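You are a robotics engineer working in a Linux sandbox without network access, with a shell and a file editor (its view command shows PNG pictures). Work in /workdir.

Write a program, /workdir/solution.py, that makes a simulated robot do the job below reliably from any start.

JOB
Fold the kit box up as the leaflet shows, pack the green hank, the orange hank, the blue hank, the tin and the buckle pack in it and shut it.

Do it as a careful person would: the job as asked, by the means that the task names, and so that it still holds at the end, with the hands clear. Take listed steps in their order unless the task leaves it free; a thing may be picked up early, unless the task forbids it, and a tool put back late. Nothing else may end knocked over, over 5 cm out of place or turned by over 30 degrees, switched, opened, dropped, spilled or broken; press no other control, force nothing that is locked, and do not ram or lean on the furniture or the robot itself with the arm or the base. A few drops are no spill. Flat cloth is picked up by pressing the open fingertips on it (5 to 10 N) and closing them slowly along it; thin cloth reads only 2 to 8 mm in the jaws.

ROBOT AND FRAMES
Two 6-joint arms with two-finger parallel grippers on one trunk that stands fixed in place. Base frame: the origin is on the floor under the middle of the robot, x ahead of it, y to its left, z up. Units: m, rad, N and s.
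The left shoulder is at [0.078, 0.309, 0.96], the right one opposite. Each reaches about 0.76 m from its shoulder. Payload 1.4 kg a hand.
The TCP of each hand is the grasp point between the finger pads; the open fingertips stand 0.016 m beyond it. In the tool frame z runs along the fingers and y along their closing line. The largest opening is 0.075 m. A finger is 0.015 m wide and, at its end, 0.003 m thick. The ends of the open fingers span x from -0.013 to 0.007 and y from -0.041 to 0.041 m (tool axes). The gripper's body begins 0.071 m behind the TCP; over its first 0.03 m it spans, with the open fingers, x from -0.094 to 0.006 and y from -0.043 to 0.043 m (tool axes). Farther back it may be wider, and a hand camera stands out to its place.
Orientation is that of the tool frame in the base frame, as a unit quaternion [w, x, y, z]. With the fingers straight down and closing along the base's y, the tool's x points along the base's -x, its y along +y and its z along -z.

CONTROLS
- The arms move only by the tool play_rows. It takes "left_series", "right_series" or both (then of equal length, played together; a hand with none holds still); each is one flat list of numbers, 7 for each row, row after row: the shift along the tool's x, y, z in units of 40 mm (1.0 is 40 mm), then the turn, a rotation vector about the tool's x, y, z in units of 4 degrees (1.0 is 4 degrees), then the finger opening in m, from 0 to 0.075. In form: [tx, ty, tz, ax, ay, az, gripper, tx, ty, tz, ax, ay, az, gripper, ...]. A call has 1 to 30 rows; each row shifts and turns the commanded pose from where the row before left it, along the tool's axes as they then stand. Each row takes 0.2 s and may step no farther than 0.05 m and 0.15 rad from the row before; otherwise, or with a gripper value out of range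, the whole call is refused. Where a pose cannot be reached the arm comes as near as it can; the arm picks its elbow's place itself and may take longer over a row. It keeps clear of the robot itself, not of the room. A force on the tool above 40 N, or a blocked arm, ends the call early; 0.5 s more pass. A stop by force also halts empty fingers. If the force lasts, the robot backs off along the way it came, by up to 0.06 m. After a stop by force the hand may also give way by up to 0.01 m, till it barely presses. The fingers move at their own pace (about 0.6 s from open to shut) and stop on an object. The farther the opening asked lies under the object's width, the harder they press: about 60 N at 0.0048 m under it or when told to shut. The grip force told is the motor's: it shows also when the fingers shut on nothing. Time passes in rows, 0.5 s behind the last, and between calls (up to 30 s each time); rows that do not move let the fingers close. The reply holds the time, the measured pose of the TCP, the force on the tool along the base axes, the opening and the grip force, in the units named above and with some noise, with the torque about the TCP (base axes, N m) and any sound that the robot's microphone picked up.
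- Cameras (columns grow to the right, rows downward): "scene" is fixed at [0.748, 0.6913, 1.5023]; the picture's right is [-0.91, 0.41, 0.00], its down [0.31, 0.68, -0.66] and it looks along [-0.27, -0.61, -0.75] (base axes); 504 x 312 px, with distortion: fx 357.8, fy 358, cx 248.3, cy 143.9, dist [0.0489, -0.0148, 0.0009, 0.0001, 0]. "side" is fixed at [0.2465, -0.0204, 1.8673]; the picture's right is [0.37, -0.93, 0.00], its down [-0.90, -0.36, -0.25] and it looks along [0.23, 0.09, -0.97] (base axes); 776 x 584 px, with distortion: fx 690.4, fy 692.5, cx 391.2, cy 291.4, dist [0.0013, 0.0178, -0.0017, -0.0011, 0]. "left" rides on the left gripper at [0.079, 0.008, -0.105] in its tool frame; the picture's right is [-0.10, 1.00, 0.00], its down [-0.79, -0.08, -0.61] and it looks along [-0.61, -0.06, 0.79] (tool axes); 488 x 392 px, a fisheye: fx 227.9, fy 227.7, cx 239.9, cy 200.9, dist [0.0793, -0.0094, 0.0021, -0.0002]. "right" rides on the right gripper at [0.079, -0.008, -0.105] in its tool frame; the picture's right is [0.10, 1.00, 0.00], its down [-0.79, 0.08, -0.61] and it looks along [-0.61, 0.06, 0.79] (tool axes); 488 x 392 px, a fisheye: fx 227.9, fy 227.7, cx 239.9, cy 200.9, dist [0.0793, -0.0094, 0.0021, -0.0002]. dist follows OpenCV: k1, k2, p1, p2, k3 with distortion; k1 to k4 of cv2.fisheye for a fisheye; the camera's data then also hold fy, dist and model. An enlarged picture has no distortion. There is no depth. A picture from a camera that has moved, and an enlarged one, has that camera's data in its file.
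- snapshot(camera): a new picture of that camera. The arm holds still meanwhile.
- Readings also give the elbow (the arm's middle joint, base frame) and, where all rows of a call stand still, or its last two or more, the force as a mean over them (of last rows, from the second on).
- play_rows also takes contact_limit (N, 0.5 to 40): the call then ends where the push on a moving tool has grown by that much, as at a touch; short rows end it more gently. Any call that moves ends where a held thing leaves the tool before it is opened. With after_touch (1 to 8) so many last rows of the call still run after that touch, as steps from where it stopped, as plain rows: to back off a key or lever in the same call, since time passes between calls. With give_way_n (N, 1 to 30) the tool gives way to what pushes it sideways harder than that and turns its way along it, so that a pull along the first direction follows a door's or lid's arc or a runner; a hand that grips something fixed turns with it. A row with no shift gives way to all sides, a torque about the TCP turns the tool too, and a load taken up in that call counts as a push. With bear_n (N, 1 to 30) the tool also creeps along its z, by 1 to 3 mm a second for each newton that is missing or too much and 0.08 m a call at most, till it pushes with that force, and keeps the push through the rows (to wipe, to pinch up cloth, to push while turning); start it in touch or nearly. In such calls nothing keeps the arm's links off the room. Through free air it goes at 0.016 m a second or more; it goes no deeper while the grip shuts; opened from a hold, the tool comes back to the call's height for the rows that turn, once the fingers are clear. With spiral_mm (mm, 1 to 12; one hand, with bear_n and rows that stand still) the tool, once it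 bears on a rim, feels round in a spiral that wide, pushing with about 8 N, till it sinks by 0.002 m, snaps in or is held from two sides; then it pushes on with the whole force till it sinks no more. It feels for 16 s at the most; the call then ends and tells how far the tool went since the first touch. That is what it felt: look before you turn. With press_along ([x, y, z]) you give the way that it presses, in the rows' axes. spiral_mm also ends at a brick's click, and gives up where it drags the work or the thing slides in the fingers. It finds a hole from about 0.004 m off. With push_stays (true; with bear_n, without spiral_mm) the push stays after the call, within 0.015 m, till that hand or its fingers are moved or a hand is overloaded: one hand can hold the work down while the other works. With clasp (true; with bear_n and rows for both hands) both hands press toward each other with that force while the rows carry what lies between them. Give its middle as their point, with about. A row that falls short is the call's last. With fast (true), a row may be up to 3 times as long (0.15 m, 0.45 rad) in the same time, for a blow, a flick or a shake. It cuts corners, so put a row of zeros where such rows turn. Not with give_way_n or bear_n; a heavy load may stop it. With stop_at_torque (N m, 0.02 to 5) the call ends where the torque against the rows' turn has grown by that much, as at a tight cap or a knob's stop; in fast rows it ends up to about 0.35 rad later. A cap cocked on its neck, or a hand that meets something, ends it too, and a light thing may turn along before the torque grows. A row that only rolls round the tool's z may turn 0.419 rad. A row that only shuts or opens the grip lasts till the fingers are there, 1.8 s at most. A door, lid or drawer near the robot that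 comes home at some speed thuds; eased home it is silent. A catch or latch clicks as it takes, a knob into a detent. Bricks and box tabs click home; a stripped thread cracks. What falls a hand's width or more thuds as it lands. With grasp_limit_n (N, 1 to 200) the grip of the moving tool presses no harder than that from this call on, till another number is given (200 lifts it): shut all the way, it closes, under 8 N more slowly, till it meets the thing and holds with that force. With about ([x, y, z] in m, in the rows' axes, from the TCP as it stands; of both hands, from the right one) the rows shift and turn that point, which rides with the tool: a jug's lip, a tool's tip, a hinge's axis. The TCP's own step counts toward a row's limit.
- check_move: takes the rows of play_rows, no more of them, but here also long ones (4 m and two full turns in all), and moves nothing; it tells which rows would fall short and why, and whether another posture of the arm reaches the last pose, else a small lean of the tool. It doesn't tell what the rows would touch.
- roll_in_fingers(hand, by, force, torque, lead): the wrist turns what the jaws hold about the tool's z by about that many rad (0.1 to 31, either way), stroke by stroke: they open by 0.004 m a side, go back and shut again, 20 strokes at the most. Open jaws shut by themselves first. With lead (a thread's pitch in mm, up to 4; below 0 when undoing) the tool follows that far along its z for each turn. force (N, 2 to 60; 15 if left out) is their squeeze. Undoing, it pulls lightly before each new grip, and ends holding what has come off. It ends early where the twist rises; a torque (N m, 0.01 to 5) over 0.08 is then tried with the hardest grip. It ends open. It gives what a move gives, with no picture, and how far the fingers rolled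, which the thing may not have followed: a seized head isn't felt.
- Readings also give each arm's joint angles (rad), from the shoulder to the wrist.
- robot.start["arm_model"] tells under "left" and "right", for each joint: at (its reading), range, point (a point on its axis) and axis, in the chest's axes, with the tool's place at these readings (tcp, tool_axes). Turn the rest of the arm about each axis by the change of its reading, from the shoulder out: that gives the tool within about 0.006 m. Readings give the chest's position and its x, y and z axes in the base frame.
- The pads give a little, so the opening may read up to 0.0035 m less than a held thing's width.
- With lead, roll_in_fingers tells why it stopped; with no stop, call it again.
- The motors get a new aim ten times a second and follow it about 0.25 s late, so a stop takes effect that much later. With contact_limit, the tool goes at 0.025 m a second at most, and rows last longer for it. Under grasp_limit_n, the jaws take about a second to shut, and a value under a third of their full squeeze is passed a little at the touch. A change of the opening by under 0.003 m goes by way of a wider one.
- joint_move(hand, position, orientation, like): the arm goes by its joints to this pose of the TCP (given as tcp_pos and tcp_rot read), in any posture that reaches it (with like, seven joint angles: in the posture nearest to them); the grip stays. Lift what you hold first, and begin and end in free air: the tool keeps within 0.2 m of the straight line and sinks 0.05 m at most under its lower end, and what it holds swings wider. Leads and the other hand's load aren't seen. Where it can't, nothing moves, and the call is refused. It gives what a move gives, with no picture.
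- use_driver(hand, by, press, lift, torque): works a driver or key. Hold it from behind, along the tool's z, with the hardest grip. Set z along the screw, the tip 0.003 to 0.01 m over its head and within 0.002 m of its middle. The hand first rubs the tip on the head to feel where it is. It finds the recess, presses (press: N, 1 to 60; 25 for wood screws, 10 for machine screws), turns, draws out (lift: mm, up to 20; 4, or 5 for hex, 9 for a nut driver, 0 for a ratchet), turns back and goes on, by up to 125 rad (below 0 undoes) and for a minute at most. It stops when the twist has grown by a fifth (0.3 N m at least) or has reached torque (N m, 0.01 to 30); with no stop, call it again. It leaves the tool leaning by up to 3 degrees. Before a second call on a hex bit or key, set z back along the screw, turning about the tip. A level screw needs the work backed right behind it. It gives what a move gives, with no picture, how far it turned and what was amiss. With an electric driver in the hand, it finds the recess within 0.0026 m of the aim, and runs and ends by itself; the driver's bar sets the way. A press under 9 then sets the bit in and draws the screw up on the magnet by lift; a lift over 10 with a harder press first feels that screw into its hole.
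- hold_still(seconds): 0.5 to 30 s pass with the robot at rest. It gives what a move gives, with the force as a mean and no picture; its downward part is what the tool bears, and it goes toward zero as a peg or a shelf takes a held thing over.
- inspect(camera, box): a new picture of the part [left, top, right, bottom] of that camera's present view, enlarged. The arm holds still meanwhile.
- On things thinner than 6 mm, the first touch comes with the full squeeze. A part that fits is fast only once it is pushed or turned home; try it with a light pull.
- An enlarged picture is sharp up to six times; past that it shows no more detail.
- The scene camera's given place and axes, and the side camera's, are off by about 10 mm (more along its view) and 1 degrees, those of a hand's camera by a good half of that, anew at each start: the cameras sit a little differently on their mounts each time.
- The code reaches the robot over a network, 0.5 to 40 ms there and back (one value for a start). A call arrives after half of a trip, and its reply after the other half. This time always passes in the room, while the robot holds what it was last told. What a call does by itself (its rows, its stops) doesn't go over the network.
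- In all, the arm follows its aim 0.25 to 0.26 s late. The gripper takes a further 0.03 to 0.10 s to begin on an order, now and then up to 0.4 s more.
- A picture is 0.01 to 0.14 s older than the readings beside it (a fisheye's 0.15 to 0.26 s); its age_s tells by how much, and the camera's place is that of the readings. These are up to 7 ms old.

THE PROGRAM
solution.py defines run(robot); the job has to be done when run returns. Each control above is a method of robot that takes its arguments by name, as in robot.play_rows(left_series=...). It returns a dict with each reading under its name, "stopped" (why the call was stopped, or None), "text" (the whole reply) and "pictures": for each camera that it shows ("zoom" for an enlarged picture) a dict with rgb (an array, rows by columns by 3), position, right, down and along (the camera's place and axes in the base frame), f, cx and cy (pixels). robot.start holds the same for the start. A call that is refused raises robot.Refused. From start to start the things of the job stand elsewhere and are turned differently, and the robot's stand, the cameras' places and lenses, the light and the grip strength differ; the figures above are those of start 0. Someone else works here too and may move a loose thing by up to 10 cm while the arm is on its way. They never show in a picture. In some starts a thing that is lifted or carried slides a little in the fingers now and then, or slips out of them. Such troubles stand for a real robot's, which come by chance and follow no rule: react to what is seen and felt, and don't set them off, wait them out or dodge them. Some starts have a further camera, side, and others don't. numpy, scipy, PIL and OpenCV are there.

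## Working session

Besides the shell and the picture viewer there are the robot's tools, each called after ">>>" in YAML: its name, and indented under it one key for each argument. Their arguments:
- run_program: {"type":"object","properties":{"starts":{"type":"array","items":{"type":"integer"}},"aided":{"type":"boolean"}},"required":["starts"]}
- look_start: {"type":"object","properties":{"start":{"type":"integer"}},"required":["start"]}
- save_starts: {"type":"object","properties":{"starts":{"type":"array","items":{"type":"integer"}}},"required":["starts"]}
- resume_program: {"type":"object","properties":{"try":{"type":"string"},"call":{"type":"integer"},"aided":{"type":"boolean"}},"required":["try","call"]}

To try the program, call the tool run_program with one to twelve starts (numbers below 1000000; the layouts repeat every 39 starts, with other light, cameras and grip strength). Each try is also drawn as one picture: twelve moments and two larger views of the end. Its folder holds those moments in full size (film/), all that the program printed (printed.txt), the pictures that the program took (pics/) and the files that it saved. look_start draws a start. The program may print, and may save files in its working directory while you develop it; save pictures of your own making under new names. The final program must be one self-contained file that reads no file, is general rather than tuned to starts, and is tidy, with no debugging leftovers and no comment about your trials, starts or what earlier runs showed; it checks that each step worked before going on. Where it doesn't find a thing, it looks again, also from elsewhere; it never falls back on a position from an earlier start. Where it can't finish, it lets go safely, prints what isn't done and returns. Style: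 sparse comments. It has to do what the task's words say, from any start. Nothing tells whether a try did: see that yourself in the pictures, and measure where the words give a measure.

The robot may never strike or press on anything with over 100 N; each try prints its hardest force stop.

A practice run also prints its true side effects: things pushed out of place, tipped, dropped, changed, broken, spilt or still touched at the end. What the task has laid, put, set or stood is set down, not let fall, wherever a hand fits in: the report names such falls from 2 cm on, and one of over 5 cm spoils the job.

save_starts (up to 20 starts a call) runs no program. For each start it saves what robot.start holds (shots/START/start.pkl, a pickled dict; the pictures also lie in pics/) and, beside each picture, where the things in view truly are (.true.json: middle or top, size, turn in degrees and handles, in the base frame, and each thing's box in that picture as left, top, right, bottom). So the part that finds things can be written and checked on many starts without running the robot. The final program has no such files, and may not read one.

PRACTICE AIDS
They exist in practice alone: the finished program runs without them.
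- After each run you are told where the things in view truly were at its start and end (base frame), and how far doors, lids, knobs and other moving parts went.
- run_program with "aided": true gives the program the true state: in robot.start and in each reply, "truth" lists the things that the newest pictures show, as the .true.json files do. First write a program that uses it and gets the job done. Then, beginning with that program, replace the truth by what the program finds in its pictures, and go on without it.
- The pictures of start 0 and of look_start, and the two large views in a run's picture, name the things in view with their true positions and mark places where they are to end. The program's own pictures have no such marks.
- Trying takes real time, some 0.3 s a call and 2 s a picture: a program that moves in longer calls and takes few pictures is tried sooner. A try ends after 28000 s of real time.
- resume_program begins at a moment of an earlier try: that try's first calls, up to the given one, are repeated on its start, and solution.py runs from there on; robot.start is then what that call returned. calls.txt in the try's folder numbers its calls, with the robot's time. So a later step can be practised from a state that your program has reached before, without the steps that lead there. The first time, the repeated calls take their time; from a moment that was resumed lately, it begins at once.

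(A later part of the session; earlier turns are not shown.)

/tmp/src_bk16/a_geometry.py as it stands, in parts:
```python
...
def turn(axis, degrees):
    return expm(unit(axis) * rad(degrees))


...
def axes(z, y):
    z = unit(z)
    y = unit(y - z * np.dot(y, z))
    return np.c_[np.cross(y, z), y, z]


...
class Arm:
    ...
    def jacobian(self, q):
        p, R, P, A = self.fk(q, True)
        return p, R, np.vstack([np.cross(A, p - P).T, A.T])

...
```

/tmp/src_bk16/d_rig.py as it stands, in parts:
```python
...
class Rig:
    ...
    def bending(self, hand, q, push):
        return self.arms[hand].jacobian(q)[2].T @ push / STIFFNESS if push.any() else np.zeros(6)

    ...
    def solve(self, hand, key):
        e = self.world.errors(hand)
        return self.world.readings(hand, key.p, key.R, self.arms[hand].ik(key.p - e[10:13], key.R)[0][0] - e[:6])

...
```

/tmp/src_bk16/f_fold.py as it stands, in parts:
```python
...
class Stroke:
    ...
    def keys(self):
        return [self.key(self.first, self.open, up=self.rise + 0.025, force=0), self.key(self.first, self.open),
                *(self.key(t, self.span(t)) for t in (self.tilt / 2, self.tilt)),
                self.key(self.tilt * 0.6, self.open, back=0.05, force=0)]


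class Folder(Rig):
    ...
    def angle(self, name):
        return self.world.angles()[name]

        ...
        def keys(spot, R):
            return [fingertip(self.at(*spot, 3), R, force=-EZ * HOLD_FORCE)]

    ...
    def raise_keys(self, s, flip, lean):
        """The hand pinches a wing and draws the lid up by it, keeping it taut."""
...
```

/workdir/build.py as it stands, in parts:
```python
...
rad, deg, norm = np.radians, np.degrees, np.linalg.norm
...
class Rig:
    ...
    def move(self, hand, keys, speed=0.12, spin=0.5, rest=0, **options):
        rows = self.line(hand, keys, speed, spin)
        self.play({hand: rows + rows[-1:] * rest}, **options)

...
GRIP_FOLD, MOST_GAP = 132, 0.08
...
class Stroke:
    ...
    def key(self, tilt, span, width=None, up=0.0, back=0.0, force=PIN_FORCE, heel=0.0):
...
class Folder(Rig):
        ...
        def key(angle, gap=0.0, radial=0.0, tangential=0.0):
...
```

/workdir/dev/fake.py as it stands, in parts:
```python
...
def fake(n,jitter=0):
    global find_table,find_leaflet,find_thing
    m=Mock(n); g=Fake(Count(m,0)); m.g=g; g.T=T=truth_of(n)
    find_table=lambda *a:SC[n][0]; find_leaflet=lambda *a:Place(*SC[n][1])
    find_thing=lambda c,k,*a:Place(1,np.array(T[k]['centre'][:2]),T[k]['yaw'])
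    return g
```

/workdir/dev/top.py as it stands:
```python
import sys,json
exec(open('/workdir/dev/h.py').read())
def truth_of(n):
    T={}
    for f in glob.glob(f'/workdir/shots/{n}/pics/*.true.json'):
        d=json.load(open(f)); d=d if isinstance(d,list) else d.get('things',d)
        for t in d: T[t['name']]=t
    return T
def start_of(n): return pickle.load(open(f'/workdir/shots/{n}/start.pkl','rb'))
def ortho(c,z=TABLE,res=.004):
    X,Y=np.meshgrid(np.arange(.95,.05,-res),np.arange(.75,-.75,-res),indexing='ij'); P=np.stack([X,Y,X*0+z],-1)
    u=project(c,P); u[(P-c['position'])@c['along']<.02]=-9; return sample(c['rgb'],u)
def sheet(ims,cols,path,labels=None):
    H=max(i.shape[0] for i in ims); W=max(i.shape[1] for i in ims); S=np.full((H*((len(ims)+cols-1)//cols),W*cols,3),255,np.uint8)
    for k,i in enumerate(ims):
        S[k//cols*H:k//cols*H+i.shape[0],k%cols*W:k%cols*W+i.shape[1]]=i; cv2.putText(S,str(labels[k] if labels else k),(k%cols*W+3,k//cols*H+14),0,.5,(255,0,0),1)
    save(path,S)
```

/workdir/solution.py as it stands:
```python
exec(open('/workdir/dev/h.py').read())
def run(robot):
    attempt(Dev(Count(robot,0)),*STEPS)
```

View /workdir/my/sheet.png

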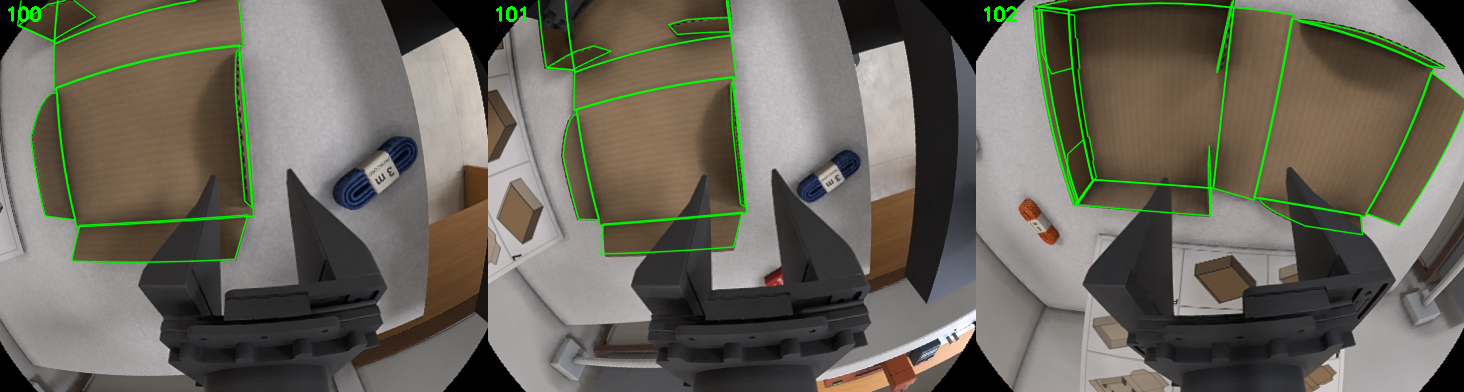

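```bash
cd /workdir; python3 - <<'E'
import sys; sys.path.insert(0,'/workdir/dev'); from ed import F
with F('f_fold') as f:
    f.rep('''    def raise_keys(self, s, flip, lean):
        """The hand pinches a wing and draws the lid up by it, keeping it taut."""''','''    def raise_keys(self, s, lean):
        """The hand, its heel turned away from the flap, pinches a wing and draws the lid up by it, keeping it taut."""''')
    f.rep('''turn(EX, lean + back / 3) @ axes(-EZ, flip * EX)''','''turn(EX, lean + back / 3) @ axes(-EZ, EX)''')
    f.rep('''partial(self.raise_keys, s, flip, lean))
                 for hand in HANDS for s in (-1, 1) for flip in (1, -1) for lean in (5, -10, -25)]''','''partial(self.raise_keys, s, lean))
                 for hand in HANDS for s in (-1, 1) for lean in (5, -10, -25)]''')
with F('g_job') as f:
    f.rep('''            return self.angle("back wall") + self.angle("lid") > 13 and (len(jams) > 2 or not any(jams[-1:]))''','''            enough = 13 - 3 * max(0, jams.count(False) - 1)
            return self.angle("back wall") + self.angle("lid") > enough and (len(jams) > 2 or not any(jams[-1:]))''')
E
grep -n "KEEP tray" -A90 runs/114_start1151/log.txt | python3 -c "
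import sys,re
for l in sys.stdin:
    l=l.strip()
    l=re.sub(r\"'(front wall|wall top|inner wall|left front ear|right front ear|left side|right side|left back ear|right back ear)': -?\d+,? ?\",'',l)
    print(l[:260].replace(\"'\",''))
" | head -75; cat dev/d1.py | head -60; nproc
```

```text
196:409 KEEP tray L tip -5 48 2 | miss -1 1 1 | F 1 0 19 | w 0.1 g 42 R tip -4 -102 131 | miss -1 -1 -7 | F 3 2 1 | w 74.8 g 0 {} [(0.431, 0.021, -3.0, 0)]
197:keep KEEP tray t 409.3 call 303
198-slide right 0.21373230275479616 (left side, 0, -1, 0) [ 0.41   0.02  -0.052]
199-  look 71 right 0.65 {} [430.063  18.62   -3.129]
200-421 slid R tip -121 1 31 | miss -0 -0 2 | F 3 5 -1 | w 2.2 g 33 {} [(0.412, 0.022, -3.0, 0)]
201-  look 72 right 0.78 {} [410.61   20.557  -3.536]
202-424 placed R tip -102 -3 88 | miss -0 1 -0 | F -1 -1 -2 | w 40.3 g 0 {} [(0.412, 0.022, -3.0, 0)]
203-  look 73 left 0.99 {} [410.841  19.922  -3.626]
204-  stroke left wing flip -1 lean 0 tilt 34 along 0 pin 23.0 shut 17.3
205-431 gripped L tip -112 228 -0 | miss 4 -1 2 | F -4 -1 24 | w 65.2 g 15 {} [(0.412, 0.022, -3.0, 0)]
206-decide [np.float64(2.941), np.float64(2.948)] [[7], [6]]
207-  look 74 left 1.00 {left wing: 7, } [409.015  19.155  -3.284]
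208-437 after L tip -107 226 84 | miss -0 2 -1 | F -1 0 -2 | w 74.9 g 0 {left lid wing: 6, } [(0.41, 0.021, -3.0, 0)]
209-  look 75 left 0.97 {left wing: 7, } [408.974  19.969  -3.234]
210-  stroke left wing flip 1 lean 0 tilt 34 along 0 pin 23.1 shut 17.4
211-446 gripped L tip -111 229 -1 | miss 4 -2 2 | F -4 1 24 | w 63.2 g 15 {left lid wing: 7, } [(0.41, 0.021, -3.0, 0)]
212-decide [np.float64(2.695), np.float64(2.696)] [[21], [18]]
213-  look 76 left 1.00 {left wing: 19, } [410.184  18.869  -5.07 ]
214-452 after L tip -119 224 83 | miss 0 0 -0 | F -1 0 -2 | w 74.9 g 0 {left lid wing: 21, } [(0.413, 0.019, -5.0, 0)]
215-  look 77 left 1.00 {left wing: 20, } [410.855  19.322  -4.976]
216-  stroke left wing flip 1 lean 0 tilt 34 along 0 pin 25.0 shut 18.7
217-458 gripped L tip -111 227 2 | miss 5 -0 2 | F -2 -1 24 | w 62.3 g 15 {left lid wing: 21, } [(0.413, 0.02, -5.0, 0)]
218-decide [np.float64(2.679), np.float64(2.679)] [[26], [26]]
219-  look 78 left 1.00 {left wing: 26, } [413.561  16.458  -6.782]
220-464 after L tip -118 228 84 | miss -0 -2 -1 | F -1 1 -1 | w 75.2 g 0 {left lid wing: 26, } [(0.416, 0.017, -7.0, 0)]
221-  look 79 right 0.99 {left wing: 26, } [414.461  16.426  -6.665]
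222-WHY [stops so far: 1, stopped in row 11 (right hand): the arm was blocked (hand on something outside); the commanded pose is now the measured one]
223-TROUBLE raise the left wing stopped in row 11 (right hand): the arm was blocked (hand on something outside); the commanded pose is now the measured one
224-  look 80 right 0.99 {left wing: 26, } [415.956  14.994  -6.598]
225-  look 81 right 0.97 {left wing: 26, } [415.823  14.902  -6.598]
226-  look 82 left 0.98 {left wing: 26, } [416.12   16.349  -6.733]
227-overfold left wing 168 left 0.38 1 [ 0.  0. -1.] 1
228-503 over 172 L tip -66 250 6 | miss -2 -1 6 | F -5 0 8 | w 0.0 g 42 R tip -44 155 -1 | miss 3 3 4 | F -0 -1 20 | w 0.0 g 42 stops so far: 1 {left lid wing: 172, } [(0.412, 0.013, -10.0, 0)]
229-  look 83 left 1.00 {left wing: 94, } [412.483  15.398  -9.615]
230-505 after L tip -134 246 79 | miss 1 -2 -1 | F -0 -1 -2 | w 0.0 g 43 stops so far: 1 {left lid wing: 96, } [(0.412, 0.013, -10.0, 0)]
231-505 KEEP left wing L tip -134 246 79 | miss 1 -2 -1 | F -0 -1 -2 | w 0.0 g 43 R tip -48 154 -1 | miss 3 3 4 | F -0 -0 21 | w 0.0 g 42 stops so far: 1 {left lid wing: 96, } [(0.412, 0.013, -10.0, 0)]
232-keep KEEP left wing t 505.2 call 375
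233-  look 85 left 0.95 {left wing: 93, } [410.306  12.189  -9.563]
234-  stroke right wing flip -1 lean 0 tilt 34 along 0 pin 23.0 shut 17.2
235-516 gripped L tip 110 231 -2 | miss -2 -4 4 | F 2 0 21 | w 66.4 g 16 stops so far: 1 {left lid wing: 96, } [(0.412, 0.013, -10.0, 0)]
236-decide [np.float64(2.758), np.float64(2.758)] [[12], [10]]
237-  look 86 left 1.00 {left wing: 95, right wing: 12} [410.814  10.899  -9.851]
238-522 after L tip 109 228 81 | miss -1 1 1 | F 0 -0 -2 | w 74.9 g 0 stops so far: 1 {right lid wing: 9, left lid wing: 96, } [(0.413, 0.013, -10.0, 0)]
239-slide right 0.20610519013922826 (left side, 0, -1, 0) [ 0.41   0.02  -0.052]
240-  look 87 right 0.81 {left wing: 95, right wing: 11} [411.768  10.638  -9.7  ]
241-531 slid R tip -106 -3 30 | miss 2 -0 3 | F 3 5 -2 | w 2.2 g 34 stops so far: 1 {} [(0.41, 0.021, -3.0, 0)]
242-  look 88 right 0.66 {left wing: 95, right wing: 11} [410.097  17.768  -3.263]
243-533 placed R tip -101 2 87 | miss -1 -0 1 | F 0 -1 -3 | w 40.3 g 0 stops so far: 1 {} [(0.41, 0.021, -3.0, 0)]
244-  look 89 left 0.98 {left wing: 95, right wing: 11} [409.744  18.103  -3.265]
245-  stroke right wing flip 1 lean 0 tilt 41 along 0 pin 23.5 shut 17.5
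246-541 gripped L tip 105 225 -1 | miss 2 2 4 | F 1 -1 21 | w 69.5 g 15 stops so far: 1 {right lid wing: 10, left lid wing: 96, } [(0.41, 0.021, -3.0, 0)]
247-decide [np.float64(2.891), np.float64(2.891)] [[19], [16]]
248-  look 90 left 0.98 {left wing: 95, right wing: 17} [410.955  20.362  -3.32 ]
249-548 after L tip 103 224 80 | miss 5 1 2 | F -2 -0 -3 | w 75.2 g 0 stops so far: 1 {right lid wing: 18, left lid wing: 96, } [(0.41, 0.02, -3.0, 0)]
250-  look 91 left 0.93 {left wing: 95, right wing: 17} [410.661  20.136  -3.363]
251-  stroke right wing flip 1 lean -20 tilt 48 along 0 pin 24.5 shut 18.3
252-554 gripped L tip 104 229 2 | miss 3 -2 2 | F 4 -1 23 | w 68.7 g 13 stops so far: 1 {right lid wing: 19, left lid wing: 96, } [(0.411, 0.02, -3.0, 0)]
253-decide [np.float64(2.84), np.float64(2.828)] [[31], [30]]
254-  look 92 left 0.94 {left wing: 95, right wing: 31} [409.582  17.669  -3.676]
255-560 after L tip 110 230 81 | miss -2 -0 1 | F -3 1 1 | w 75.0 g 0 stops so far: 1 {right lid wing: 31, left lid wing: 96, } [(0.411, 0.02, -4.0, 0)]
256-  look 93 right 1.00 {left wing: 95, right wing: 31} [409.96   17.678  -3.628]
257-check 0 left hand would fall short: row 2 (row 2: the arm would meet the other arm; short by 0.005 m and 0.0 rad; another posture of the arm reaches the last pose)
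258-TROUBLE raise the right wing the robot is in its own way
259-  look 94 right 0.99 {left wing: 95, right wing: 31} [410.201  17.758  -3.62 ]
260-WHY [stops so far: 2, stopped in row 11 (right hand): the arm was blocked (hand on something outside); the commanded pose is now the measured one]
261-TROUBLE raise the right wing stopped in row 11 (right hand): the arm was blocked (hand on something outside); the commanded pose is now the measured one
262-  look 95 right 0.97 {left wing: 96, right wing: 32} [409.969  17.52   -3.338]
263-check 0 left hand would fall short: row 11 (row 11: the arm would meet the other arm; short by 0.022 m and 0.157 rad; another posture of the arm reaches the last pose)
264-right hand would fall short: row 11 (row 11: the arm would meet the other arm; short by 0.022 m and 0.07 rad; no clear posture reaches the l
265-check 0 right hand would fall short: row 14, 15, 16 (row 14: the arm would meet the other arm; short by 0.046 m and 0.122 rad; no clear posture reaches the last pose from here; it does with the tool turned by [0.279, -0.384, -0.227] rad about the base axes
266-check 0 right hand would fall short: row 19, 20, 21 (row 19: the arm would meet the other arm; short by 0.045 m and 0.122 rad; no clear posture reaches the last pose from here; it does with the tool turned by [0.279, -0.384, -0.227] rad about the base axes
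267-check 0 right hand would fall short: row 19, 20, 21 (row 19: the arm would meet the other arm; short by 0.045 m and 0.122 rad; no clear posture reaches the last pose from here; it does with the tool turned by [0.279, -0.384, -0.227] rad about the base axes
268-detour [right, left]
269-check 0 right hand would fall short: row 12, 13, 14 (row 12: the arm would meet the other arm; short by 0.044 m and 0.122 rad; another posture of the arm reaches the last pose)
270-check 0 right hand would fall short: row 15, 16, 17 (row 15: the arm would meet the other arm; short by 0.041 m and 0.122 rad; another posture of the arm reaches the last pose)
import sys
exec(open('/workdir/dev/fake.py').read())
for n in map(int,sys.argv[1:]):
    LOG=open('/tmp/dry/%d.log'%n,'w')
    t=time.time(); g=fake(n); res='ok'
    try:
        for f in (g.survey,g.bend_inner_wall,g.raise_sides,g.fold_ears,g.close_front,g.fold_lid,g.pack,g.shut,g.leave): f()
    except Trouble as e: res='FAILED '+str(e)
    LOG.close(); L=open('/tmp/dry/%d.log'%n).read()
    print(n,res,'home',(g.home*[1e3,1e3,57.3]).round(),'t %.0f'%g.reply['t'],'cpu %.0f'%(time.time()-t),sorted(set(l[8:] for l in L.split('\n') if l.startswith('TROUBLE'))),flush=True)
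2
```

```bash
cd /workdir; grep -c "blocked" runs/1[01]*_start*/log.txt | grep -v ":0"; cat > /tmp/gap.py <<'E'
import sys
exec(open('/workdir/dev/fake.py').read())
old=Folder.pair
def pair(self,*a):
    p,h=old(self,*a); k=h.keys()[0]; q=self.solve(h.hand,k); b=self.bending(h.hand,q,k.push)
    G.append('%s:%s%.0f/%.0f'%(''.join(w[0] for w in a[3].split()[1:]),h.hand[0],1e3*norm(self.arms[h.hand].jacobian(q)[2][:3]@b),deg(abs(b).max()))); return p,h
Folder.pair=pair
for n in map(int,sys.argv[1:]):
    LOG=open('/tmp/dry/%d.log'%n,'w'); G=[]
    g=fake(n); res='ok'
    try:
        for f in (g.survey,g.bend_inner_wall,g.raise_sides,g.fold_ears,g.close_front,g.fold_lid): f()
    except Trouble as e: res='FAILED '+str(e)
    LOG.close(); L=open('/tmp/dry/%d.log'%n).read()
    print(n,res,(g.home*[1e3,1e3,57.3]).round(),*G,[l for l in L.split('\n') if l.startswith(('raise','TROUBLE'))],flush=True)
E
(timeout 400 python3 /tmp/gap.py 20 23 36 8 1 3 5 7 9 11 13 15 17 19 21 25 27 29 31 > /tmp/g1.txt 2>&1 &  timeout 400 python3 /tmp/gap.py 0 2 4 6 10 12 14 16 18 22 24 26 28 30 32 33 34 35 37 38 > /tmp/g2.txt 2>&1; wait); cat /tmp/g1.txt /tmp/g2.txt | cut -c1-260
```

```text
runs/101_start149/log.txt:5
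runs/104_start199/log.txt:4
runs/105_start252/log.txt:3
runs/108_start1089/log.txt:3
runs/109_start1050/log.txt:1
runs/110_start1045/log.txt:9
runs/110_start253/log.txt:2
runs/114_start1151/log.txt:4
20 ok [410. -40.   0.] rs:l49/5 ls:r70/6 lfe:l50/5 rfe:l50/5 lbe:r64/5 lbe:r57/5 fw:l70/8 fw:l92/6 lw:r121/7 rw:r112/7 f:r119/7 l:r59/5 ['TROUBLE close the front wall no way to reach the front wall with both hands', 'raise left (-1, -25)']
23 ok [410. -60.  -6.] rs:l82/8 ls:l78/10 lbe:r41/4 lbe:r46/6 rbe:r51/8 fw:l100/6 lw:r111/7 rw:r133/10 f:r114/7 l:r56/5 ['raise left (-1, -25)']
36 ok [415.  80. 186.] ls:r63/6 rs:r82/10 lbe:l44/4 lbe:l50/8 fw:r105/6 lw:l110/11 rw:l108/7 f:l93/7 l:l53/5 ['raise right (1, -25)']
8 ok [400. -40.   3.] rs:l59/6 ls:l70/6 lfe:l40/5 lbe:r47/5 lbe:r46/5 rbe:r55/8 fw:l95/6 fw:l91/6 lw:r115/7 rw:r110/7 f:r97/7 l:r58/5 ['raise left (-1, -25)']
1 ok [415. -20.   3.] rs:l47/5 ls:l54/5 rfe:l45/5 lbe:r52/5 lbe:r51/5 rbe:r60/8 fw:l93/6 fw:l89/6 lw:r126/7 rw:r115/7 f:r123/7 l:r63/5 ['raise left (-1, -25)']
3 ok [410. -60.   0.] rs:l103/11 ls:l64/7 lbe:r43/5 lbe:r48/6 rbe:r53/8 fw:l100/6 lw:r117/7 rw:r109/6 f:r94/7 l:r56/5 ['raise left (-1, -25)']
5 ok [410. -20.   0.] rs:l58/6 ls:l54/5 lbe:r47/5 lbe:r53/6 rbe:r58/8 fw:l91/6 lw:r126/7 rw:r116/7 f:r124/7 l:r62/5 ['raise left (-1, -25)']
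7 ok [410.   0.   0.] rs:l49/5 ls:l51/5 rfe:l40/5 lbe:r53/5 lbe:r52/5 rbe:r61/8 fw:l87/5 lw:r130/7 rw:r111/7 f:r128/8 l:r58/6 ['raise left (-1, -25)']
9 ok [410. -80.   0.] rs:l106/12 ls:l68/7 lbe:r44/4 lbe:r43/4 rbe:r51/8 fw:l104/6 lw:r113/7 rw:r105/6 f:r90/7 l:r53/5 ['raise left (-1, -25)']
11 ok [415.   0.   0.] rs:l50/5 ls:l52/5 rfe:l41/5 lbe:r54/5 lbe:r53/5 rbe:r62/8 fw:l88/5 lw:r130/7 rw:r120/7 f:r129/8 l:r58/6 ['raise left (-1, -25)']
13 ok [ 405.   40. -186.] ls:r58/6 rs:r55/5 lfe:r44/5 lbe:l49/5 lbe:l51/6 fw:r95/6 fw:r91/6 lw:l105/12 rw:l115/7 f:l96/7 l:l59/5 ['raise right (1, -25)']
15 ok [410. -60.  -3.] rs:l104/11 ls:l77/10 lbe:r42/4 lbe:r47/6 rbe:r52/8 fw:l100/6 lw:r111/7 rw:r110/7 f:r116/7 l:r56/5 ['raise left (-1, -25)']
17 ok [410. -80.   3.] rs:l67/7 ls:l63/5 rfe:l47/5 lbe:r45/5 rbe:r52/8 fw:l105/7 fw:l100/6 lw:r86/7 rw:r119/9 f:r89/7 l:r53/5 ['raise left (-1, -25)']
19 ok [415. -40.  -6.] rs:l57/5 ls:l75/10 lbe:r44/5 lbe:r49/6 rbe:r54/8 fw:l87/8 lw:r116/7 rw:r138/10 f:r118/7 l:r87/6 ['raise left (-1, -10)']
21 ok [415. -40.   0.] rs:l62/6 ls:l58/5 lbe:r46/5 lbe:r51/6 rbe:r56/8 fw:l96/6 lw:r122/7 rw:r113/7 f:r120/7 l:r60/5 ['raise left (-1, -25)']
25 ok [405. -40.   3.] rs:l59/6 ls:l55/5 rfe:l42/5 lbe:r45/5 lbe:r50/6 rbe:r56/8 fw:l95/6 fw:l91/6 lw:r116/7 rw:r111/7 f:r97/7 l:r58/5 ['raise left (-1, -25)']
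27 ok [400.   0.   3.] rs:l95/11 ls:l63/5 lfe:l36/4 rfe:l40/4 lbe:r52/5 lbe:r51/5 rbe:r61/8 fw:l74/6 lw:r128/8 rw:r135/10 f:r126/8 l:r64/5 ['raise left (-1, -25)']
29 ok [415.   0.   0.] rs:l50/5 ls:l52/5 rfe:l41/5 lbe:r54/5 lbe:r53/5 rbe:r62/8 fw:l88/5 lw:r130/7 rw:r120/7 f:r128/7 l:r58/6 ['raise left (-1, -25)']
31 ok [405. -40.   0.] rs:l60/6 ls:l71/6 lfe:l42/5 lbe:r44/5 lbe:r49/6 rbe:r55/8 fw:l95/6 lw:r121/7 rw:r112/7 f:r119/7 l:r58/5 ['raise left (-1, -25)']
0 ok [410. -40.   0.] rs:l61/6 ls:l57/5 lbe:r45/5 lbe:r50/6 rbe:r55/8 fw:l95/6 lw:r121/7 rw:r113/7 f:r119/7 l:r59/5 ['raise left (-1, -25)']
2 ok [420. -40.   0.] rs:l56/5 ls:l59/5 lbe:r47/5 lbe:r52/6 rbe:r57/8 fw:l97/6 lw:r122/7 rw:r114/7 f:r120/7 l:r61/5 ['raise left (-1, -25)']
4 ok [415.   0.   3.] rs:l49/5 ls:l51/5 lbe:r51/5 lbe:r57/6 rbe:r63/8 fw:l75/6 lw:r130/7 rw:r119/7 f:r128/8 l:r59/6 ['raise left (-1, -25)']
6 ok [390.  40. 171.] ls:r59/8 rs:r64/5 lfe:r31/4 lfe:r37/4 lbe:l39/4 lbe:l49/5 rbe:l42/4 rbe:l48/6 fw:r89/6 fw:r88/6 lw:l102/6 rw:l110/8 f:l94/7 l:l57/5 ['TROUBLE raise the right wing no way to reach the right wing', 'raise right (-1, -25)']
10 ok [410. -40.   0.] rs:l64/7 ls:l60/5 rfe:l45/5 lbe:r46/5 lbe:r45/5 rbe:r53/8 fw:l102/7 fw:l98/6 lw:r110/7 rw:r121/9 f:r91/7 l:r55/5 ['raise left (-1, -25)']
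12 ok [405. -40.   6.] rs:l58/6 ls:l55/5 rfe:l44/5 lbe:r46/5 lbe:r51/6 rbe:r51/6 fw:l95/6 fw:l91/6 lw:r115/7 rw:r126/10 f:r96/7 l:r59/5 ['raise left (-1, -25)']
14 ok [410. -20.   0.] rs:l58/6 ls:l54/5 lbe:r47/5 lbe:r53/6 rbe:r58/8 fw:l91/6 lw:r126/7 rw:r116/7 f:r124/7 l:r62/5 ['raise left (-1, -25)']
16 ok [ 390. -100.    6.] rs:l92/8 ls:l79/6 lfe:l43/5 rfe:l45/5 lbe:r41/4 rbe:r47/7 fw:l125/9 fw:l102/7 lw:r110/8 rw:r97/6 f:r82/7 l:r68/5 ['raise left (-1, -25)']
18 ok [410. -60.   0.] rs:l103/11 ls:l64/7 lbe:r43/5 lbe:r48/6 rbe:r53/8 fw:l100/6 lw:r117/7 rw:r109/6 f:r95/7 l:r56/5 ['raise left (-1, -25)']
22 ok [410. -80.   3.] rs:l67/7 ls:l63/5 rfe:l47/5 lbe:r45/5 rbe:r52/8 fw:l105/7 fw:l100/6 lw:r86/7 rw:r119/9 f:r89/7 l:r53/5 ['raise left (-1, -25)']
24 ok [410. -40.   3.] rs:l60/6 ls:l56/5 rfe:l43/5 lbe:r46/5 lbe:r51/6 rbe:r56/8 fw:l96/6 fw:l92/6 lw:r116/7 rw:r102/7 f:r118/7 l:r59/5 ['raise left (-1, -25)']
26 ok [400. -20.  -6.] rs:l72/8 ls:r59/5 lfe:l53/5 lbe:r44/5 lbe:r49/6 fw:l81/8 lw:r119/7 rw:r141/10 f:r124/7 l:r60/5 ['raise left (-1, -25)']
28 ok [410. -60.   0.] rs:l103/11 ls:l64/7 lbe:r43/5 lbe:r48/6 rbe:r53/8 fw:l99/6 lw:r117/7 rw:r109/6 f:r94/7 l:r56/5 ['raise left (-1, -25)']
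30 ok [410. -60.  -3.] rs:l104/11 ls:l77/10 lbe:r42/4 lbe:r47/6 rbe:r52/8 fw:l100/6 lw:r111/7 rw:r131/10 f:r116/7 l:r56/5 ['raise left (-1, -25)']
32 ok [ 450.   40. -180.] ls:r61/6 rs:r78/6 lfe:r51/5 lbe:l55/5 lbe:l62/8 fw:r100/6 fw:r94/6 lw:l121/12 rw:l126/7 f:l124/7 l:l65/6 ['TROUBLE close the front wall no way to reach the front wall with both hands', 'TROUBLE raise the right wing no way to reach the
33 ok [410. -40.   0.] rs:l61/6 ls:l57/5 lbe:r45/5 lbe:r50/6 rbe:r55/8 fw:l95/6 lw:r121/7 rw:r113/7 f:r119/7 l:r59/5 ['raise left (-1, -25)']
34 ok [410. -60.   0.] rs:l104/11 ls:l64/7 lbe:r43/5 lbe:r48/6 rbe:r53/8 fw:l100/6 lw:r117/7 rw:r109/6 f:r94/7 l:r56/5 ['raise left (-1, -25)']
35 ok [405.  20.   0.] rs:r75/8 ls:r67/6 lfe:l47/4 rfe:l47/4 lbe:r54/5 lbe:r54/5 rbe:r64/8 fw:l83/5 lw:r162/12 rw:r122/7 f:r132/8 l:r60/6 ['raise left (-1, -25)']
37 ok [390.   0.   3.] rs:l53/6 ls:l61/5 lfe:l35/4 rfe:l39/4 lbe:r57/5 lbe:r50/5 rbe:r59/8 fw:l73/6 lw:r127/8 rw:r132/10 f:r125/8 l:r63/5 ['TROUBLE raise the left side no way to reach the left side', 'raise left (-1, -25)']
```

```bash
cd /workdir; for r in 104_start199 105_start252 108_start1089 110_start1045 110_start253; do echo == $r; grep -B2 "WHY.*blocked" runs/$r/log.txt | cut -c1-170; done
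```

```text
== 104_start199
396 after L tip -118 227 83 | miss -0 -2 0 | F -0 0 -2 | w 74.6 g 0 stops so far: 1, the hardest at 40 N {'left lid wing': 24, 'left back ear': 95, 'left side': 89, 'righ
  look 71 right 0.91 {'front wall': 90, 'wall top': 90, 'inner wall': 90, 'left side': 89, 'left front ear': 90, 'left back ear': 96, 'left wing': 25, 'right side': 90, '
WHY ['stops so far: 2, the hardest at 40 N', 'stopped in row 11 (right hand): the arm was blocked (hand on something outside); the commanded pose is now the measured one'
--
  look 72 right 0.95 {'front wall': 89, 'wall top': 89, 'inner wall': 90, 'left side': 90, 'left front ear': 90, 'left back ear': 96, 'left wing': 24, 'right side': 90, '
  look 73 right 0.78 {'front wall': 89, 'wall top': 89, 'inner wall': 90, 'left side': 89, 'left front ear': 90, 'left back ear': 96, 'left wing': 24, 'right side': 90, '
WHY ['stops so far: 3, the hardest at 40 N', 'stopped in row 11 (right hand): the arm was blocked (hand on something outside); the commanded pose is now the measured one'
== 105_start252
124 push 146 R tip 75 -56 19 | miss -5 1 4 | F 6 -0 8 | w 0.0 g 45 {'right front ear': -10, 'right side': 139, 'wall top': 6, 'right back ear': -10, 'inner wall': 30} [(0
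124 push 149 R tip 74 -56 18 | miss -4 1 5 | F 9 1 10 | w 0.0 g 46 {'right front ear': -13, 'right side': 141, 'wall top': 6, 'right back ear': -12, 'inner wall': 30} [(0
WHY ['stops so far: 1', 'stopped in row 2 (right hand): the arm was blocked; the commanded pose is now the measured one']
== 108_start1089
210 push 126 L tip -85 -62 24 | miss 15 7 -0 | F -10 -2 11 | w 0.1 g 44 stops so far: 1, the hardest at 40 N {'back wall': 2, 'left front ear': 36, 'left side': 106, 'lef
211 push 128 L tip -85 -62 23 | miss 15 7 1 | F -9 -2 13 | w 0.1 g 45 stops so far: 1, the hardest at 40 N {'back wall': 2, 'left front ear': 35, 'left side': 106, 'left 
WHY ['stops so far: 2, the hardest at 40 N', 'stopped in row 2 (left hand): the arm was blocked (hand on something outside); the commanded pose is now the measured one']
== 110_start1045
276 push 145 R tip 75 -2 19 | miss -5 2 4 | F 9 -1 10 | w 0.0 g 40 {'right side': 140, 'right back ear': -7, 'right front ear': -7, 'left back ear': -15} [(0.408, -0.057,
276 push 148 R tip 74 -2 18 | miss -4 2 5 | F 8 1 10 | w 0.0 g 39 {'right side': 142, 'right back ear': -11, 'right front ear': -12, 'left back ear': -15} [(0.408, -0.057
WHY ['stops so far: 1', 'stopped in row 2 (right hand): the arm was blocked (hand on something outside); the commanded pose is now the measured one']
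--
345 push 127 R tip 85 -2 24 | miss -15 2 -0 | F 5 -3 13 | w 0.0 g 40 stops so far: 1 {'right side': 106, 'back wall': 2, 'lid': 1, 'right back ear': -1, 'right front ear'
346 push 141 R tip 83 -2 17 | miss -12 2 6 | F 8 -1 12 | w 0.0 g 40 stops so far: 1 {'right side': 108, 'back wall': 2, 'lid': 1, 'right back ear': -1, 'right front ear':
WHY ['stops so far: 2', 'stopped in row 2 (right hand): the arm was blocked (hand on something outside); the commanded pose is now the measured one']
--
417 push 101 L tip 96 59 30 | miss -26 -4 -6 | F 7 2 10 | w 0.1 g 38 stops so far: 2 {'right back ear': -1, 'left front ear': 94, 'right side': 93, 'wall top': 10, 'left 
418 push 102 L tip 96 59 29 | miss -25 -4 -6 | F 10 -1 13 | w 0.1 g 39 stops so far: 2 {'right back ear': -1, 'left front ear': 94, 'right side': 93, 'wall top': 10, 'lef
WHY ['stops so far: 3', 'stopped in row 2 (left hand): the arm was blocked (hand on something outside); the commanded pose is now the measured one']
== 110_start253
351 after R tip 195 -3 61 | miss -25 -18 21 | F 1 2 -1 | w 0.2 g 0 stops so far: 2, the hardest at 40 N {'back wall': 1, 'right side': 88, 'right back ear': -13, 'left ba
slide right 0.3194696255690539 ('left side', 0, -1, 0) [ 0.415 -0.04   6.178]
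WHY ['stops so far: 3, the hardest at 40 N', 'stopped in row 14 (right hand): the arm was blocked; the commanded pose is now the measured one']
```

```bash
cd /workdir; python3 - <<'E'
import sys; sys.path.insert(0,'/workdir/dev'); from ed import F
with F('f_fold') as f:
    f.rep('''GRIP_FOLD, MOST_GAP = 132, 0.08''','''GRIP_FOLD, PRESS_GIVE, HOLD_GIVE = 132, 0.08, 0.138''')
    f.rep('''        q = self.solve(hand, heel(0))
        force = min(28, MOST_GAP / norm(self.arms[hand].jacobian(q)[2][:3] @ self.bending(hand, q, heel(0, 1).push)))
''','''        force = min(28, PRESS_GIVE / self.give(hand, heel(0, 1)))
''')
    f.rep('''        pressed = hold.keys()[0]
        self.move(hold.hand''','''        pressed = hold.keys()[0]
        pressed = pressed._replace(push=pressed.push * min(1, HOLD_GIVE / self.give(hold.hand, pressed)))
        self.move(hold.hand''')
with F('d_rig') as f:
    f.rep('''    def series(self, hand, Q, widths):''','''    def give(self, hand, key):
        """How far the command lies beyond a key that pushes; the robot takes too much of that for a blocked arm."""
        q = self.solve(hand, key)
        return norm(self.arms[hand].jacobian(q)[2][:3] @ self.bending(hand, q, key.push))

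    def series(self, hand, Q, widths):''')
E
grep -n MOST_GAP src/*.py; (timeout 300 python3 dev/d1.py 35 > /tmp/g1.txt 2>&1 & timeout 300 python3 dev/d1.py 36 > /tmp/g2.txt 2>&1; wait); cat /tmp/g1.txt /tmp/g2.txt; python3 dev/build.py solution.py; python3 -m pyflakes solution.py 2>&1 | head; python3 -c "import ast;ast.parse(open('solution.py').read())"; diff solution.py /tmp/solution_111.py; cp solution.py /tmp/solution_115.py; cp -r src /tmp/src_bk17
```

```text
35 ok home [405.  20.   0.] t 541 cpu 23 []
36 ok home [415.  80. 186.] t 537 cpu 22 []
solution.py 2612 lines; longest 131
python3.13: No module named pyflakes
989,993d988
<     def give(self, hand, key):
<         """How far the command lies beyond a key that pushes; the robot takes too much of that for a blocked arm."""
<         q = self.solve(hand, key)
<         return norm(self.arms[hand].jacobian(q)[2][:3] @ self.bending(hand, q, key.push))
< 
1268c1263
< GRIP_FOLD, PRESS_GIVE, HOLD_GIVE = 132, 0.08, 0.138
---
> GRIP_FOLD, MOST_GAP = 132, 0.08
1496,1501d1490
<         if name == "flap" and self.angle(name) > 40:
<             # Seen at a slant, a low flap can pass for a steep one.
<             self.world.loosen(0.008, 1)
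<             self.world.unsettle(name, 12)
<             self.go({hand: self.overlook(hand, 270, 140)})
<             self.measure(hand, name, 0, 100)
1562d1550
<         pressed = pressed._replace(push=pressed.push * min(1, HOLD_GIVE / self.give(hold.hand, pressed)))
1784c1772,1773
<         force = min(28, PRESS_GIVE / self.give(hand, heel(0, 1)))
---
>         q = self.solve(hand, heel(0))
>         force = min(28, MOST_GAP / norm(self.arms[hand].jacobian(q)[2][:3] @ self.bending(hand, q, heel(0, 1).push)))
1845,1846c1834,1835
<     def raise_keys(self, s, lean):
<         """The hand, its heel turned away from the flap, pinches a wing and draws the lid up by it, keeping it taut."""
---
>     def raise_keys(self, s, flip, lean):
>         """The hand pinches a wing and draws the lid up by it, keeping it taut."""
1850c1839
<             tool = R @ turn(EX, lean + back / 3) @ axes(-EZ, EX)
---
>             tool = R @ turn(EX, lean + back / 3) @ axes(-EZ, flip * EX)
1860,1861c1849,1850
<         plans = [Plan(abs(lean + 10) / 30, hand, partial(self.raise_keys, s, lean))
<                  for hand in HANDS for s in (-1, 1) for lean in (5, -10, -25)]
---
>         plans = [Plan(abs(lean + 10) / 30, hand, partial(self.raise_keys, s, flip, lean))
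>                  for hand in HANDS for s in (-1, 1) for flip in (1, -1) for lean in (5, -10, -25)]
1990c1979
<         keys = partial(tuck.keys, np.clip(self.lid_angle(rear), 148, 160), np.clip(self.angle("flap"), 22, 70))
---
>         keys = partial(tuck.keys, np.clip(self.lid_angle(rear), 148, 160), np.clip(self.angle("flap"), 35, 70))
2032,2033c2021
<         ajar = [{"back wall": (back, 12), "lid": (lid, 15), "flap": (flap, 10)}
<                 for back, lid in ((50, 45), (80, 65)) for flap in (60, 25)]
---
>         ajar = [{"back wall": (back, 12), "lid": (lid, 15), "flap": (60, 8)} for back, lid in ((50, 45), (80, 65))]
2056c2044
<         self.things, self.packed, self.stocked, self.narrow = {}, {}, False, set()
---
>         self.things, self.packed, self.stocked = {}, {}, False
2377,2378c2365
<             enough = 13 - 3 * max(0, jams.count(False) - 1)
<             return self.angle("back wall") + self.angle("lid") > enough and (len(jams) > 2 or not any(jams[-1:]))
---
>             return self.angle("back wall") + self.angle("lid") > 13 and (len(jams) > 2 or not any(jams[-1:]))
2499c2486
<         if not self.well_held(hand, name):
---
>         if not LEAST_HELD < self.opening(hand) < THINGS[name][1] + 0.01:
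2507,2514d2493
< 
<     def well_held(self, hand, name):
<         """A narrow grip has caught a thing by its end; if it comes twice, the thing lies on its side."""
<         opening, width = self.opening(hand), THINGS[name][1]
<         if LEAST_HELD < opening < width - 0.005:
<             self.narrow ^= {name}
<             return name not in self.narrow
<         return LEAST_HELD < opening < width + 0.01
```

>>> run_program:
  starts: [1155,1156,1157,1158,1159,1160,1161,1162,1163,1164,1165,1166]

```text
start 1155: the program ran to its end; ended at 793 s after 586 calls; force stops 1, the hardest at 40 N; side effects: none; picture: runs/115_start1155/film.png
truly, at the start (base frame, m): kit box middle [0.303, -0.057, 0.741], turned -21.0 degrees; green hank middle [0.255, -0.397, 0.75], turned -1.0 degrees; kit box inside top [0.304, -0.055, 0.743], turned -21.0 degrees; orange hank middle [0.346, -0.339, 0.75], turned 85.0 degrees; blue hank middle [0.271, 0.328, 0.75], turned -105.0 degrees; tin middle [0.427, -0.459, 0.749], turned -76.0 degrees; buckle pack middle [0.53, 0.322, 0.749], turned 40.0 degrees; kit box right front ear middle [0.383, -0.204, 0.741], turned to -0.0 degrees (shut 90.0, open 0.0); kit box left back ear middle [0.224, 0.09, 0.741], turned to 0.0 degrees (shut 90.0, open 0.0); kit box inner wall middle [0.242, -0.213, 0.741], turned to -0.0 degrees (shut 90.0, open 0.0); kit box back wall middle [0.343, 0.044, 0.741], turned to -0.0 degrees (shut 90.0, open 0.0); kit box left side middle [0.184, -0.01, 0.741], turned to 0.0 degrees (shut 90.0, open 0.0); kit box wall top middle [0.253, -0.185, 0.741], turned to -0.0 degrees (shut 90.0, open 0.0); kit box left lid wing middle [0.273, 0.186, 0.741], turned to 0.0 degrees (shut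 90.0, open 0.0); kit box front wall middle [0.264, -0.158, 0.741], turned to -0.0 degrees (shut 90.0, open 0.0); kit box lid middle [0.381, 0.14, 0.741], turned to 0.0 degrees (shut 90.0, open 0.0)
truly, at the end (base frame, m): kit box middle [0.398, -0.065, 0.741], turned 3.0 degrees; green hank middle [0.366, -0.059, 0.753], turned 95.0 degrees; kit box inside top [0.398, -0.063, 0.743], turned 3.0 degrees; orange hank middle [0.337, -0.066, 0.753], turned 94.0 degrees; blue hank middle [0.422, -0.054, 0.753], turned 96.0 degrees; tin middle [0.459, -0.083, 0.761], turned 15.0 degrees; buckle pack middle [0.454, -0.027, 0.761], turned -87.0 degrees; kit box wall top middle [0.402, -0.143, 0.795], turned to 86.8 degrees (shut 90.0, open 0.0); kit box left front ear middle [0.331, -0.147, 0.768], turned to 89.6 degrees (shut 90.0, open 0.0); kit box front wall middle [0.403, -0.146, 0.768], turned to 89.5 degrees (shut 90.0, open 0.0); kit box inner wall middle [0.402, -0.139, 0.769], turned to 92.4 degrees (shut 90.0, open 0.0); kit box lid flap middle [0.402, -0.135, 0.766], turned to 85.1 degrees (shut 90.0, open 0.0); cord end fuser plug middle [0.23, 0.553, 0.83], turned 180.0 degrees; kit box right front ear middle [0.475, -0.139, 0.768], turned to 89.6 degrees (shut 90.0, open 0.0); kit box left side middle [0.297, -0.071, 0.768], turned to 90.4 degrees (shut 90.0, open 0.0); kit box lid middle [0.397, -0.058, 0.791], turned to 94.7 degrees (shut 90.0, open 0.0)
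truly, parts that move: kit box right front ear turns from 90 (shut) to 0 (open) degrees: -0 at the start, -27.9 to 172 on the way, 89.6 at the end; kit box left back ear turns from 90 (shut) to 0 (open) degrees: 0 at the start, -75.8 to 172 on the way, 89.5 at the end; kit box inner wall turns from 90 (shut) to 0 (open) degrees: -0 at the start, -0 to 123.6 on the way, 92.4 at the end; kit box back wall turns from 90 (shut) to 0 (open) degrees: -0 at the start, -0.3 to 90.6 on the way, 87.8 at the end; kit box left side turns from 90 (shut) to 0 (open) degrees: 0 at the start, 0 to 161.6 on the way, 90.4 at the end; kit box wall top turns from 90 (shut) to 0 (open) degrees: -0 at the start, -0 to 88.1 on the way, 86.8 at the end; kit box left lid wing turns from 90 (shut) to 0 (open) degrees: 0 at the start, 0 to 172 on the way, 90.7 at the end; kit box front wall turns from 90 (shut) to 0 (open) degrees: -0 at the start, -1.8 to 90.9 on the way, 89.5 at the end
The box is folded, packed and shut.

start 1156: the program ran to its end; ended at 783 s after 559 calls; force stops 2, the hardest at 40 N; side effects: none; picture: runs/115_start1156/film.png
truly, at the start (base frame, m): kit box middle [0.495, -0.087, 0.741], turned 22.0 degrees; green hank middle [0.608, -0.353, 0.75], turned -115.0 degrees; kit box inside top [0.494, -0.085, 0.743], turned 22.0 degrees; orange hank middle [0.391, -0.342, 0.75], turned -80.0 degrees; blue hank middle [0.488, 0.341, 0.75], turned 159.0 degrees; tin middle [0.508, -0.373, 0.749], turned 98.0 degrees; buckle pack middle [0.633, 0.281, 0.749], turned 81.0 degrees; kit box left side middle [0.376, -0.135, 0.741], turned to 0.0 degrees (shut 90.0, open 0.0); kit box left front ear middle [0.416, -0.234, 0.741], turned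 to -0.0 degrees (shut 90.0, open 0.0); kit box left lid wing middle [0.306, 0.069, 0.741], turned to 0.0 degrees (shut 90.0, open 0.0); kit box left back ear middle [0.336, -0.035, 0.741], turned to 0.0 degrees (shut 90.0, open 0.0); kit box front wall middle [0.535, -0.188, 0.741], turned to -0.0 degrees (shut 90.0, open 0.0); kit box wall top middle [0.546, -0.215, 0.741], turned to -0.0 degrees (shut 90.0, open 0.0); kit box lid middle [0.417, 0.109, 0.741], turned to 0.0 degrees (shut 90.0, open 0.0); kit box inner wall middle [0.557, -0.243, 0.741], turned to -0.0 degrees (shut 90.0, open 0.0); kit box lid flap middle [0.38, 0.201, 0.741], turned to 0.0 degrees (shut 90.0, open 0.0)
truly, at the end (base frame, m): kit box middle [0.411, -0.073, 0.741], turned 0.0 degrees; green hank middle [0.337, -0.071, 0.753], turned -91.0 degrees; kit box inside top [0.411, -0.072, 0.743], turned 0.0 degrees; orange hank middle [0.376, -0.07, 0.753], turned -87.0 degrees; blue hank middle [0.414, -0.069, 0.753], turned 84.0 degrees; tin middle [0.462, -0.097, 0.752], turned -113.0 degrees; buckle pack middle [0.465, -0.046, 0.752], turned -92.0 degrees; kit box wall top middle [0.411, -0.152, 0.795], turned to 86.6 degrees (shut 90.0, open 0.0); kit box left front ear middle [0.339, -0.151, 0.768], turned to 89.6 degrees (shut 90.0, open 0.0); kit box front wall middle [0.411, -0.155, 0.768], turned to 89.5 degrees (shut 90.0, open 0.0); kit box inner wall middle [0.411, -0.148, 0.769], turned to 92.6 degrees (shut 90.0, open 0.0); kit box lid flap middle [0.411, -0.143, 0.766], turned to 85.1 degrees (shut 90.0, open 0.0); cord end fuser plug middle [0.38, 0.553, 0.83], turned 180.0 degrees; kit box right front ear middle [0.483, -0.152, 0.768], turned to 89.6 degrees (shut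 90.0, open 0.0); kit box left side middle [0.31, -0.073, 0.768], turned to 89.7 degrees (shut 90.0, open 0.0); kit box left lid wing middle [0.314, -0.068, 0.771], turned to 90.6 degrees (shut 90.0, open 0.0)
truly, parts that move: kit box left side turns from 90 (shut) to 0 (open) degrees: 0 at the start, 0 to 150.4 on the way, 89.7 at the end; kit box left front ear turns from 90 (shut) to 0 (open) degrees: -0 at the start, -41.9 to 172 on the way, 89.6 at the end; kit box left lid wing turns from 90 (shut) to 0 (open) degrees: 0 at the start, 0 to 172 on the way, 90.6 at the end; kit box left back ear turns from 90 (shut) to 0 (open) degrees: 0 at the start, -41.9 to 172 on the way, 89.7 at the end; kit box front wall turns from 90 (shut) to 0 (open) degrees: -0 at the start, -2.4 to 90.8 on the way, 89.5 at the end; kit box wall top turns from 90 (shut) to 0 (open) degrees: -0 at the start, -0 to 87.8 on the way, 86.6 at the end; kit box lid turns from 90 (shut) to 0 (open) degrees: 0 at the start, -7.6 to 94.7 on the way, 94.7 at the end; kit box inner wall turns from 90 (shut) to 0 (open) degrees: -0 at the start, -0 to 124 on the way, 92.6 at the end
The box is folded, packed and shut.

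start 1157: the program ran to its end; ended at 882 s after 647 calls; force stops 2, the hardest at 40 N; side effects: none; picture: runs/115_start1157/film.png
truly, at the start (base frame, m): kit box middle [0.31, 0.036, 0.741], turned 9.0 degrees; green hank middle [0.34, -0.294, 0.75], turned -68.0 degrees; kit box inside top [0.31, 0.038, 0.743], turned 9.0 degrees; orange hank middle [0.345, -0.393, 0.75], turned 166.0 degrees; blue hank middle [0.198, 0.424, 0.75], turned 52.0 degrees; tin middle [0.505, -0.218, 0.749], turned -161.0 degrees; buckle pack middle [0.336, 0.442, 0.749], turned -165.0 degrees; kit box inner wall middle [0.336, -0.129, 0.741], turned to -0.0 degrees (shut 90.0, open 0.0); kit box wall top middle [0.331, -0.1, 0.741], turned to -0.0 degrees (shut 90.0, open 0.0); kit box front wall middle [0.327, -0.071, 0.741], turned to -0.0 degrees (shut 90.0, open 0.0); kit box left front ear middle [0.2, -0.09, 0.741], turned to -0.0 degrees (shut 90.0, open 0.0); kit box right front ear middle [0.453, -0.05, 0.741], turned to -0.0 degrees (shut 90.0, open 0.0); kit box back wall middle [0.293, 0.143, 0.741], turned to -0.0 degrees (shut 90.0, open 0.0); kit box left side middle [0.183, 0.017, 0.741], turned to 0.0 degrees (shut 90.0, open 0.0); kit box lid middle [0.277, 0.245, 0.741], turned to 0.0 degrees (shut 90.0, open 0.0); kit box right back ear middle [0.42, 0.162, 0.741], turned to 0.0 degrees (shut 90.0, open 0.0)
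truly, at the end (base frame, m): kit box middle [0.391, -0.04, 0.741], turned 8.0 degrees; green hank middle [0.324, -0.052, 0.753], turned 98.0 degrees; kit box inside top [0.391, -0.039, 0.743], turned 8.0 degrees; orange hank middle [0.366, -0.043, 0.757], turned -80.0 degrees; blue hank middle [0.392, -0.042, 0.753], turned -77.0 degrees; tin middle [0.449, -0.058, 0.752], turned -124.0 degrees; buckle pack middle [0.434, 0.001, 0.752], turned 98.0 degrees; kit box wall top middle [0.403, -0.118, 0.795], turned to 85.6 degrees (shut 90.0, open 0.0); kit box left front ear middle [0.331, -0.128, 0.768], turned to 89.6 degrees (shut 90.0, open 0.0); kit box front wall middle [0.403, -0.121, 0.768], turned to 89.5 degrees (shut 90.0, open 0.0); kit box inner wall middle [0.402, -0.114, 0.769], turned to 93.6 degrees (shut 90.0, open 0.0); kit box lid flap middle [0.402, -0.11, 0.766], turned to 85.2 degrees (shut 90.0, open 0.0); kit box left side middle [0.291, -0.055, 0.768], turned to 89.8 degrees (shut 90.0, open 0.0); kit box left lid wing middle [0.297, -0.05, 0.771], turned to 95.2 degrees (shut 90.0, open 0.0); kit box lid middle [0.39, -0.033, 0.791], turned to 94.6 degrees (shut 90.0, open 0.0); kit box back wall middle [0.379, 0.041, 0.768], turned to 87.9 degrees (shut 90.0, open 0.0)
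truly, parts that move: kit box inner wall turns from 90 (shut) to 0 (open) degrees: -0 at the start, -0.1 to 123.9 on the way, 93.6 at the end; kit box wall top turns from 90 (shut) to 0 (open) degrees: -0 at the start, -0 to 87.2 on the way, 85.6 at the end; kit box front wall turns from 90 (shut) to 0 (open) degrees: -0 at the start, -1.8 to 90.9 on the way, 89.5 at the end; kit box left front ear turns from 90 (shut) to 0 (open) degrees: -0 at the start, -23.3 to 172 on the way, 89.6 at the end; kit box right front ear turns from 90 (shut) to 0 (open) degrees: -0 at the start, -37.8 to 172 on the way, 89.6 at the end; kit box back wall turns from 90 (shut) to 0 (open) degrees: -0 at the start, -0.8 to 90.6 on the way, 87.9 at the end; kit box left side turns from 90 (shut) to 0 (open) degrees: 0 at the start, 0 to 146.4 on the way, 89.8 at the end; kit box lid turns from 90 (shut) to 0 (open) degrees: 0 at the start, -7.3 to 94.6 on the way, 94.6 at the end
The box is folded, packed and shut.

start 1158: the program ran to its end; ended at 738 s after 549 calls; force stops 1, the hardest at 40 N; side effects: none; picture: runs/115_start1158/film.png
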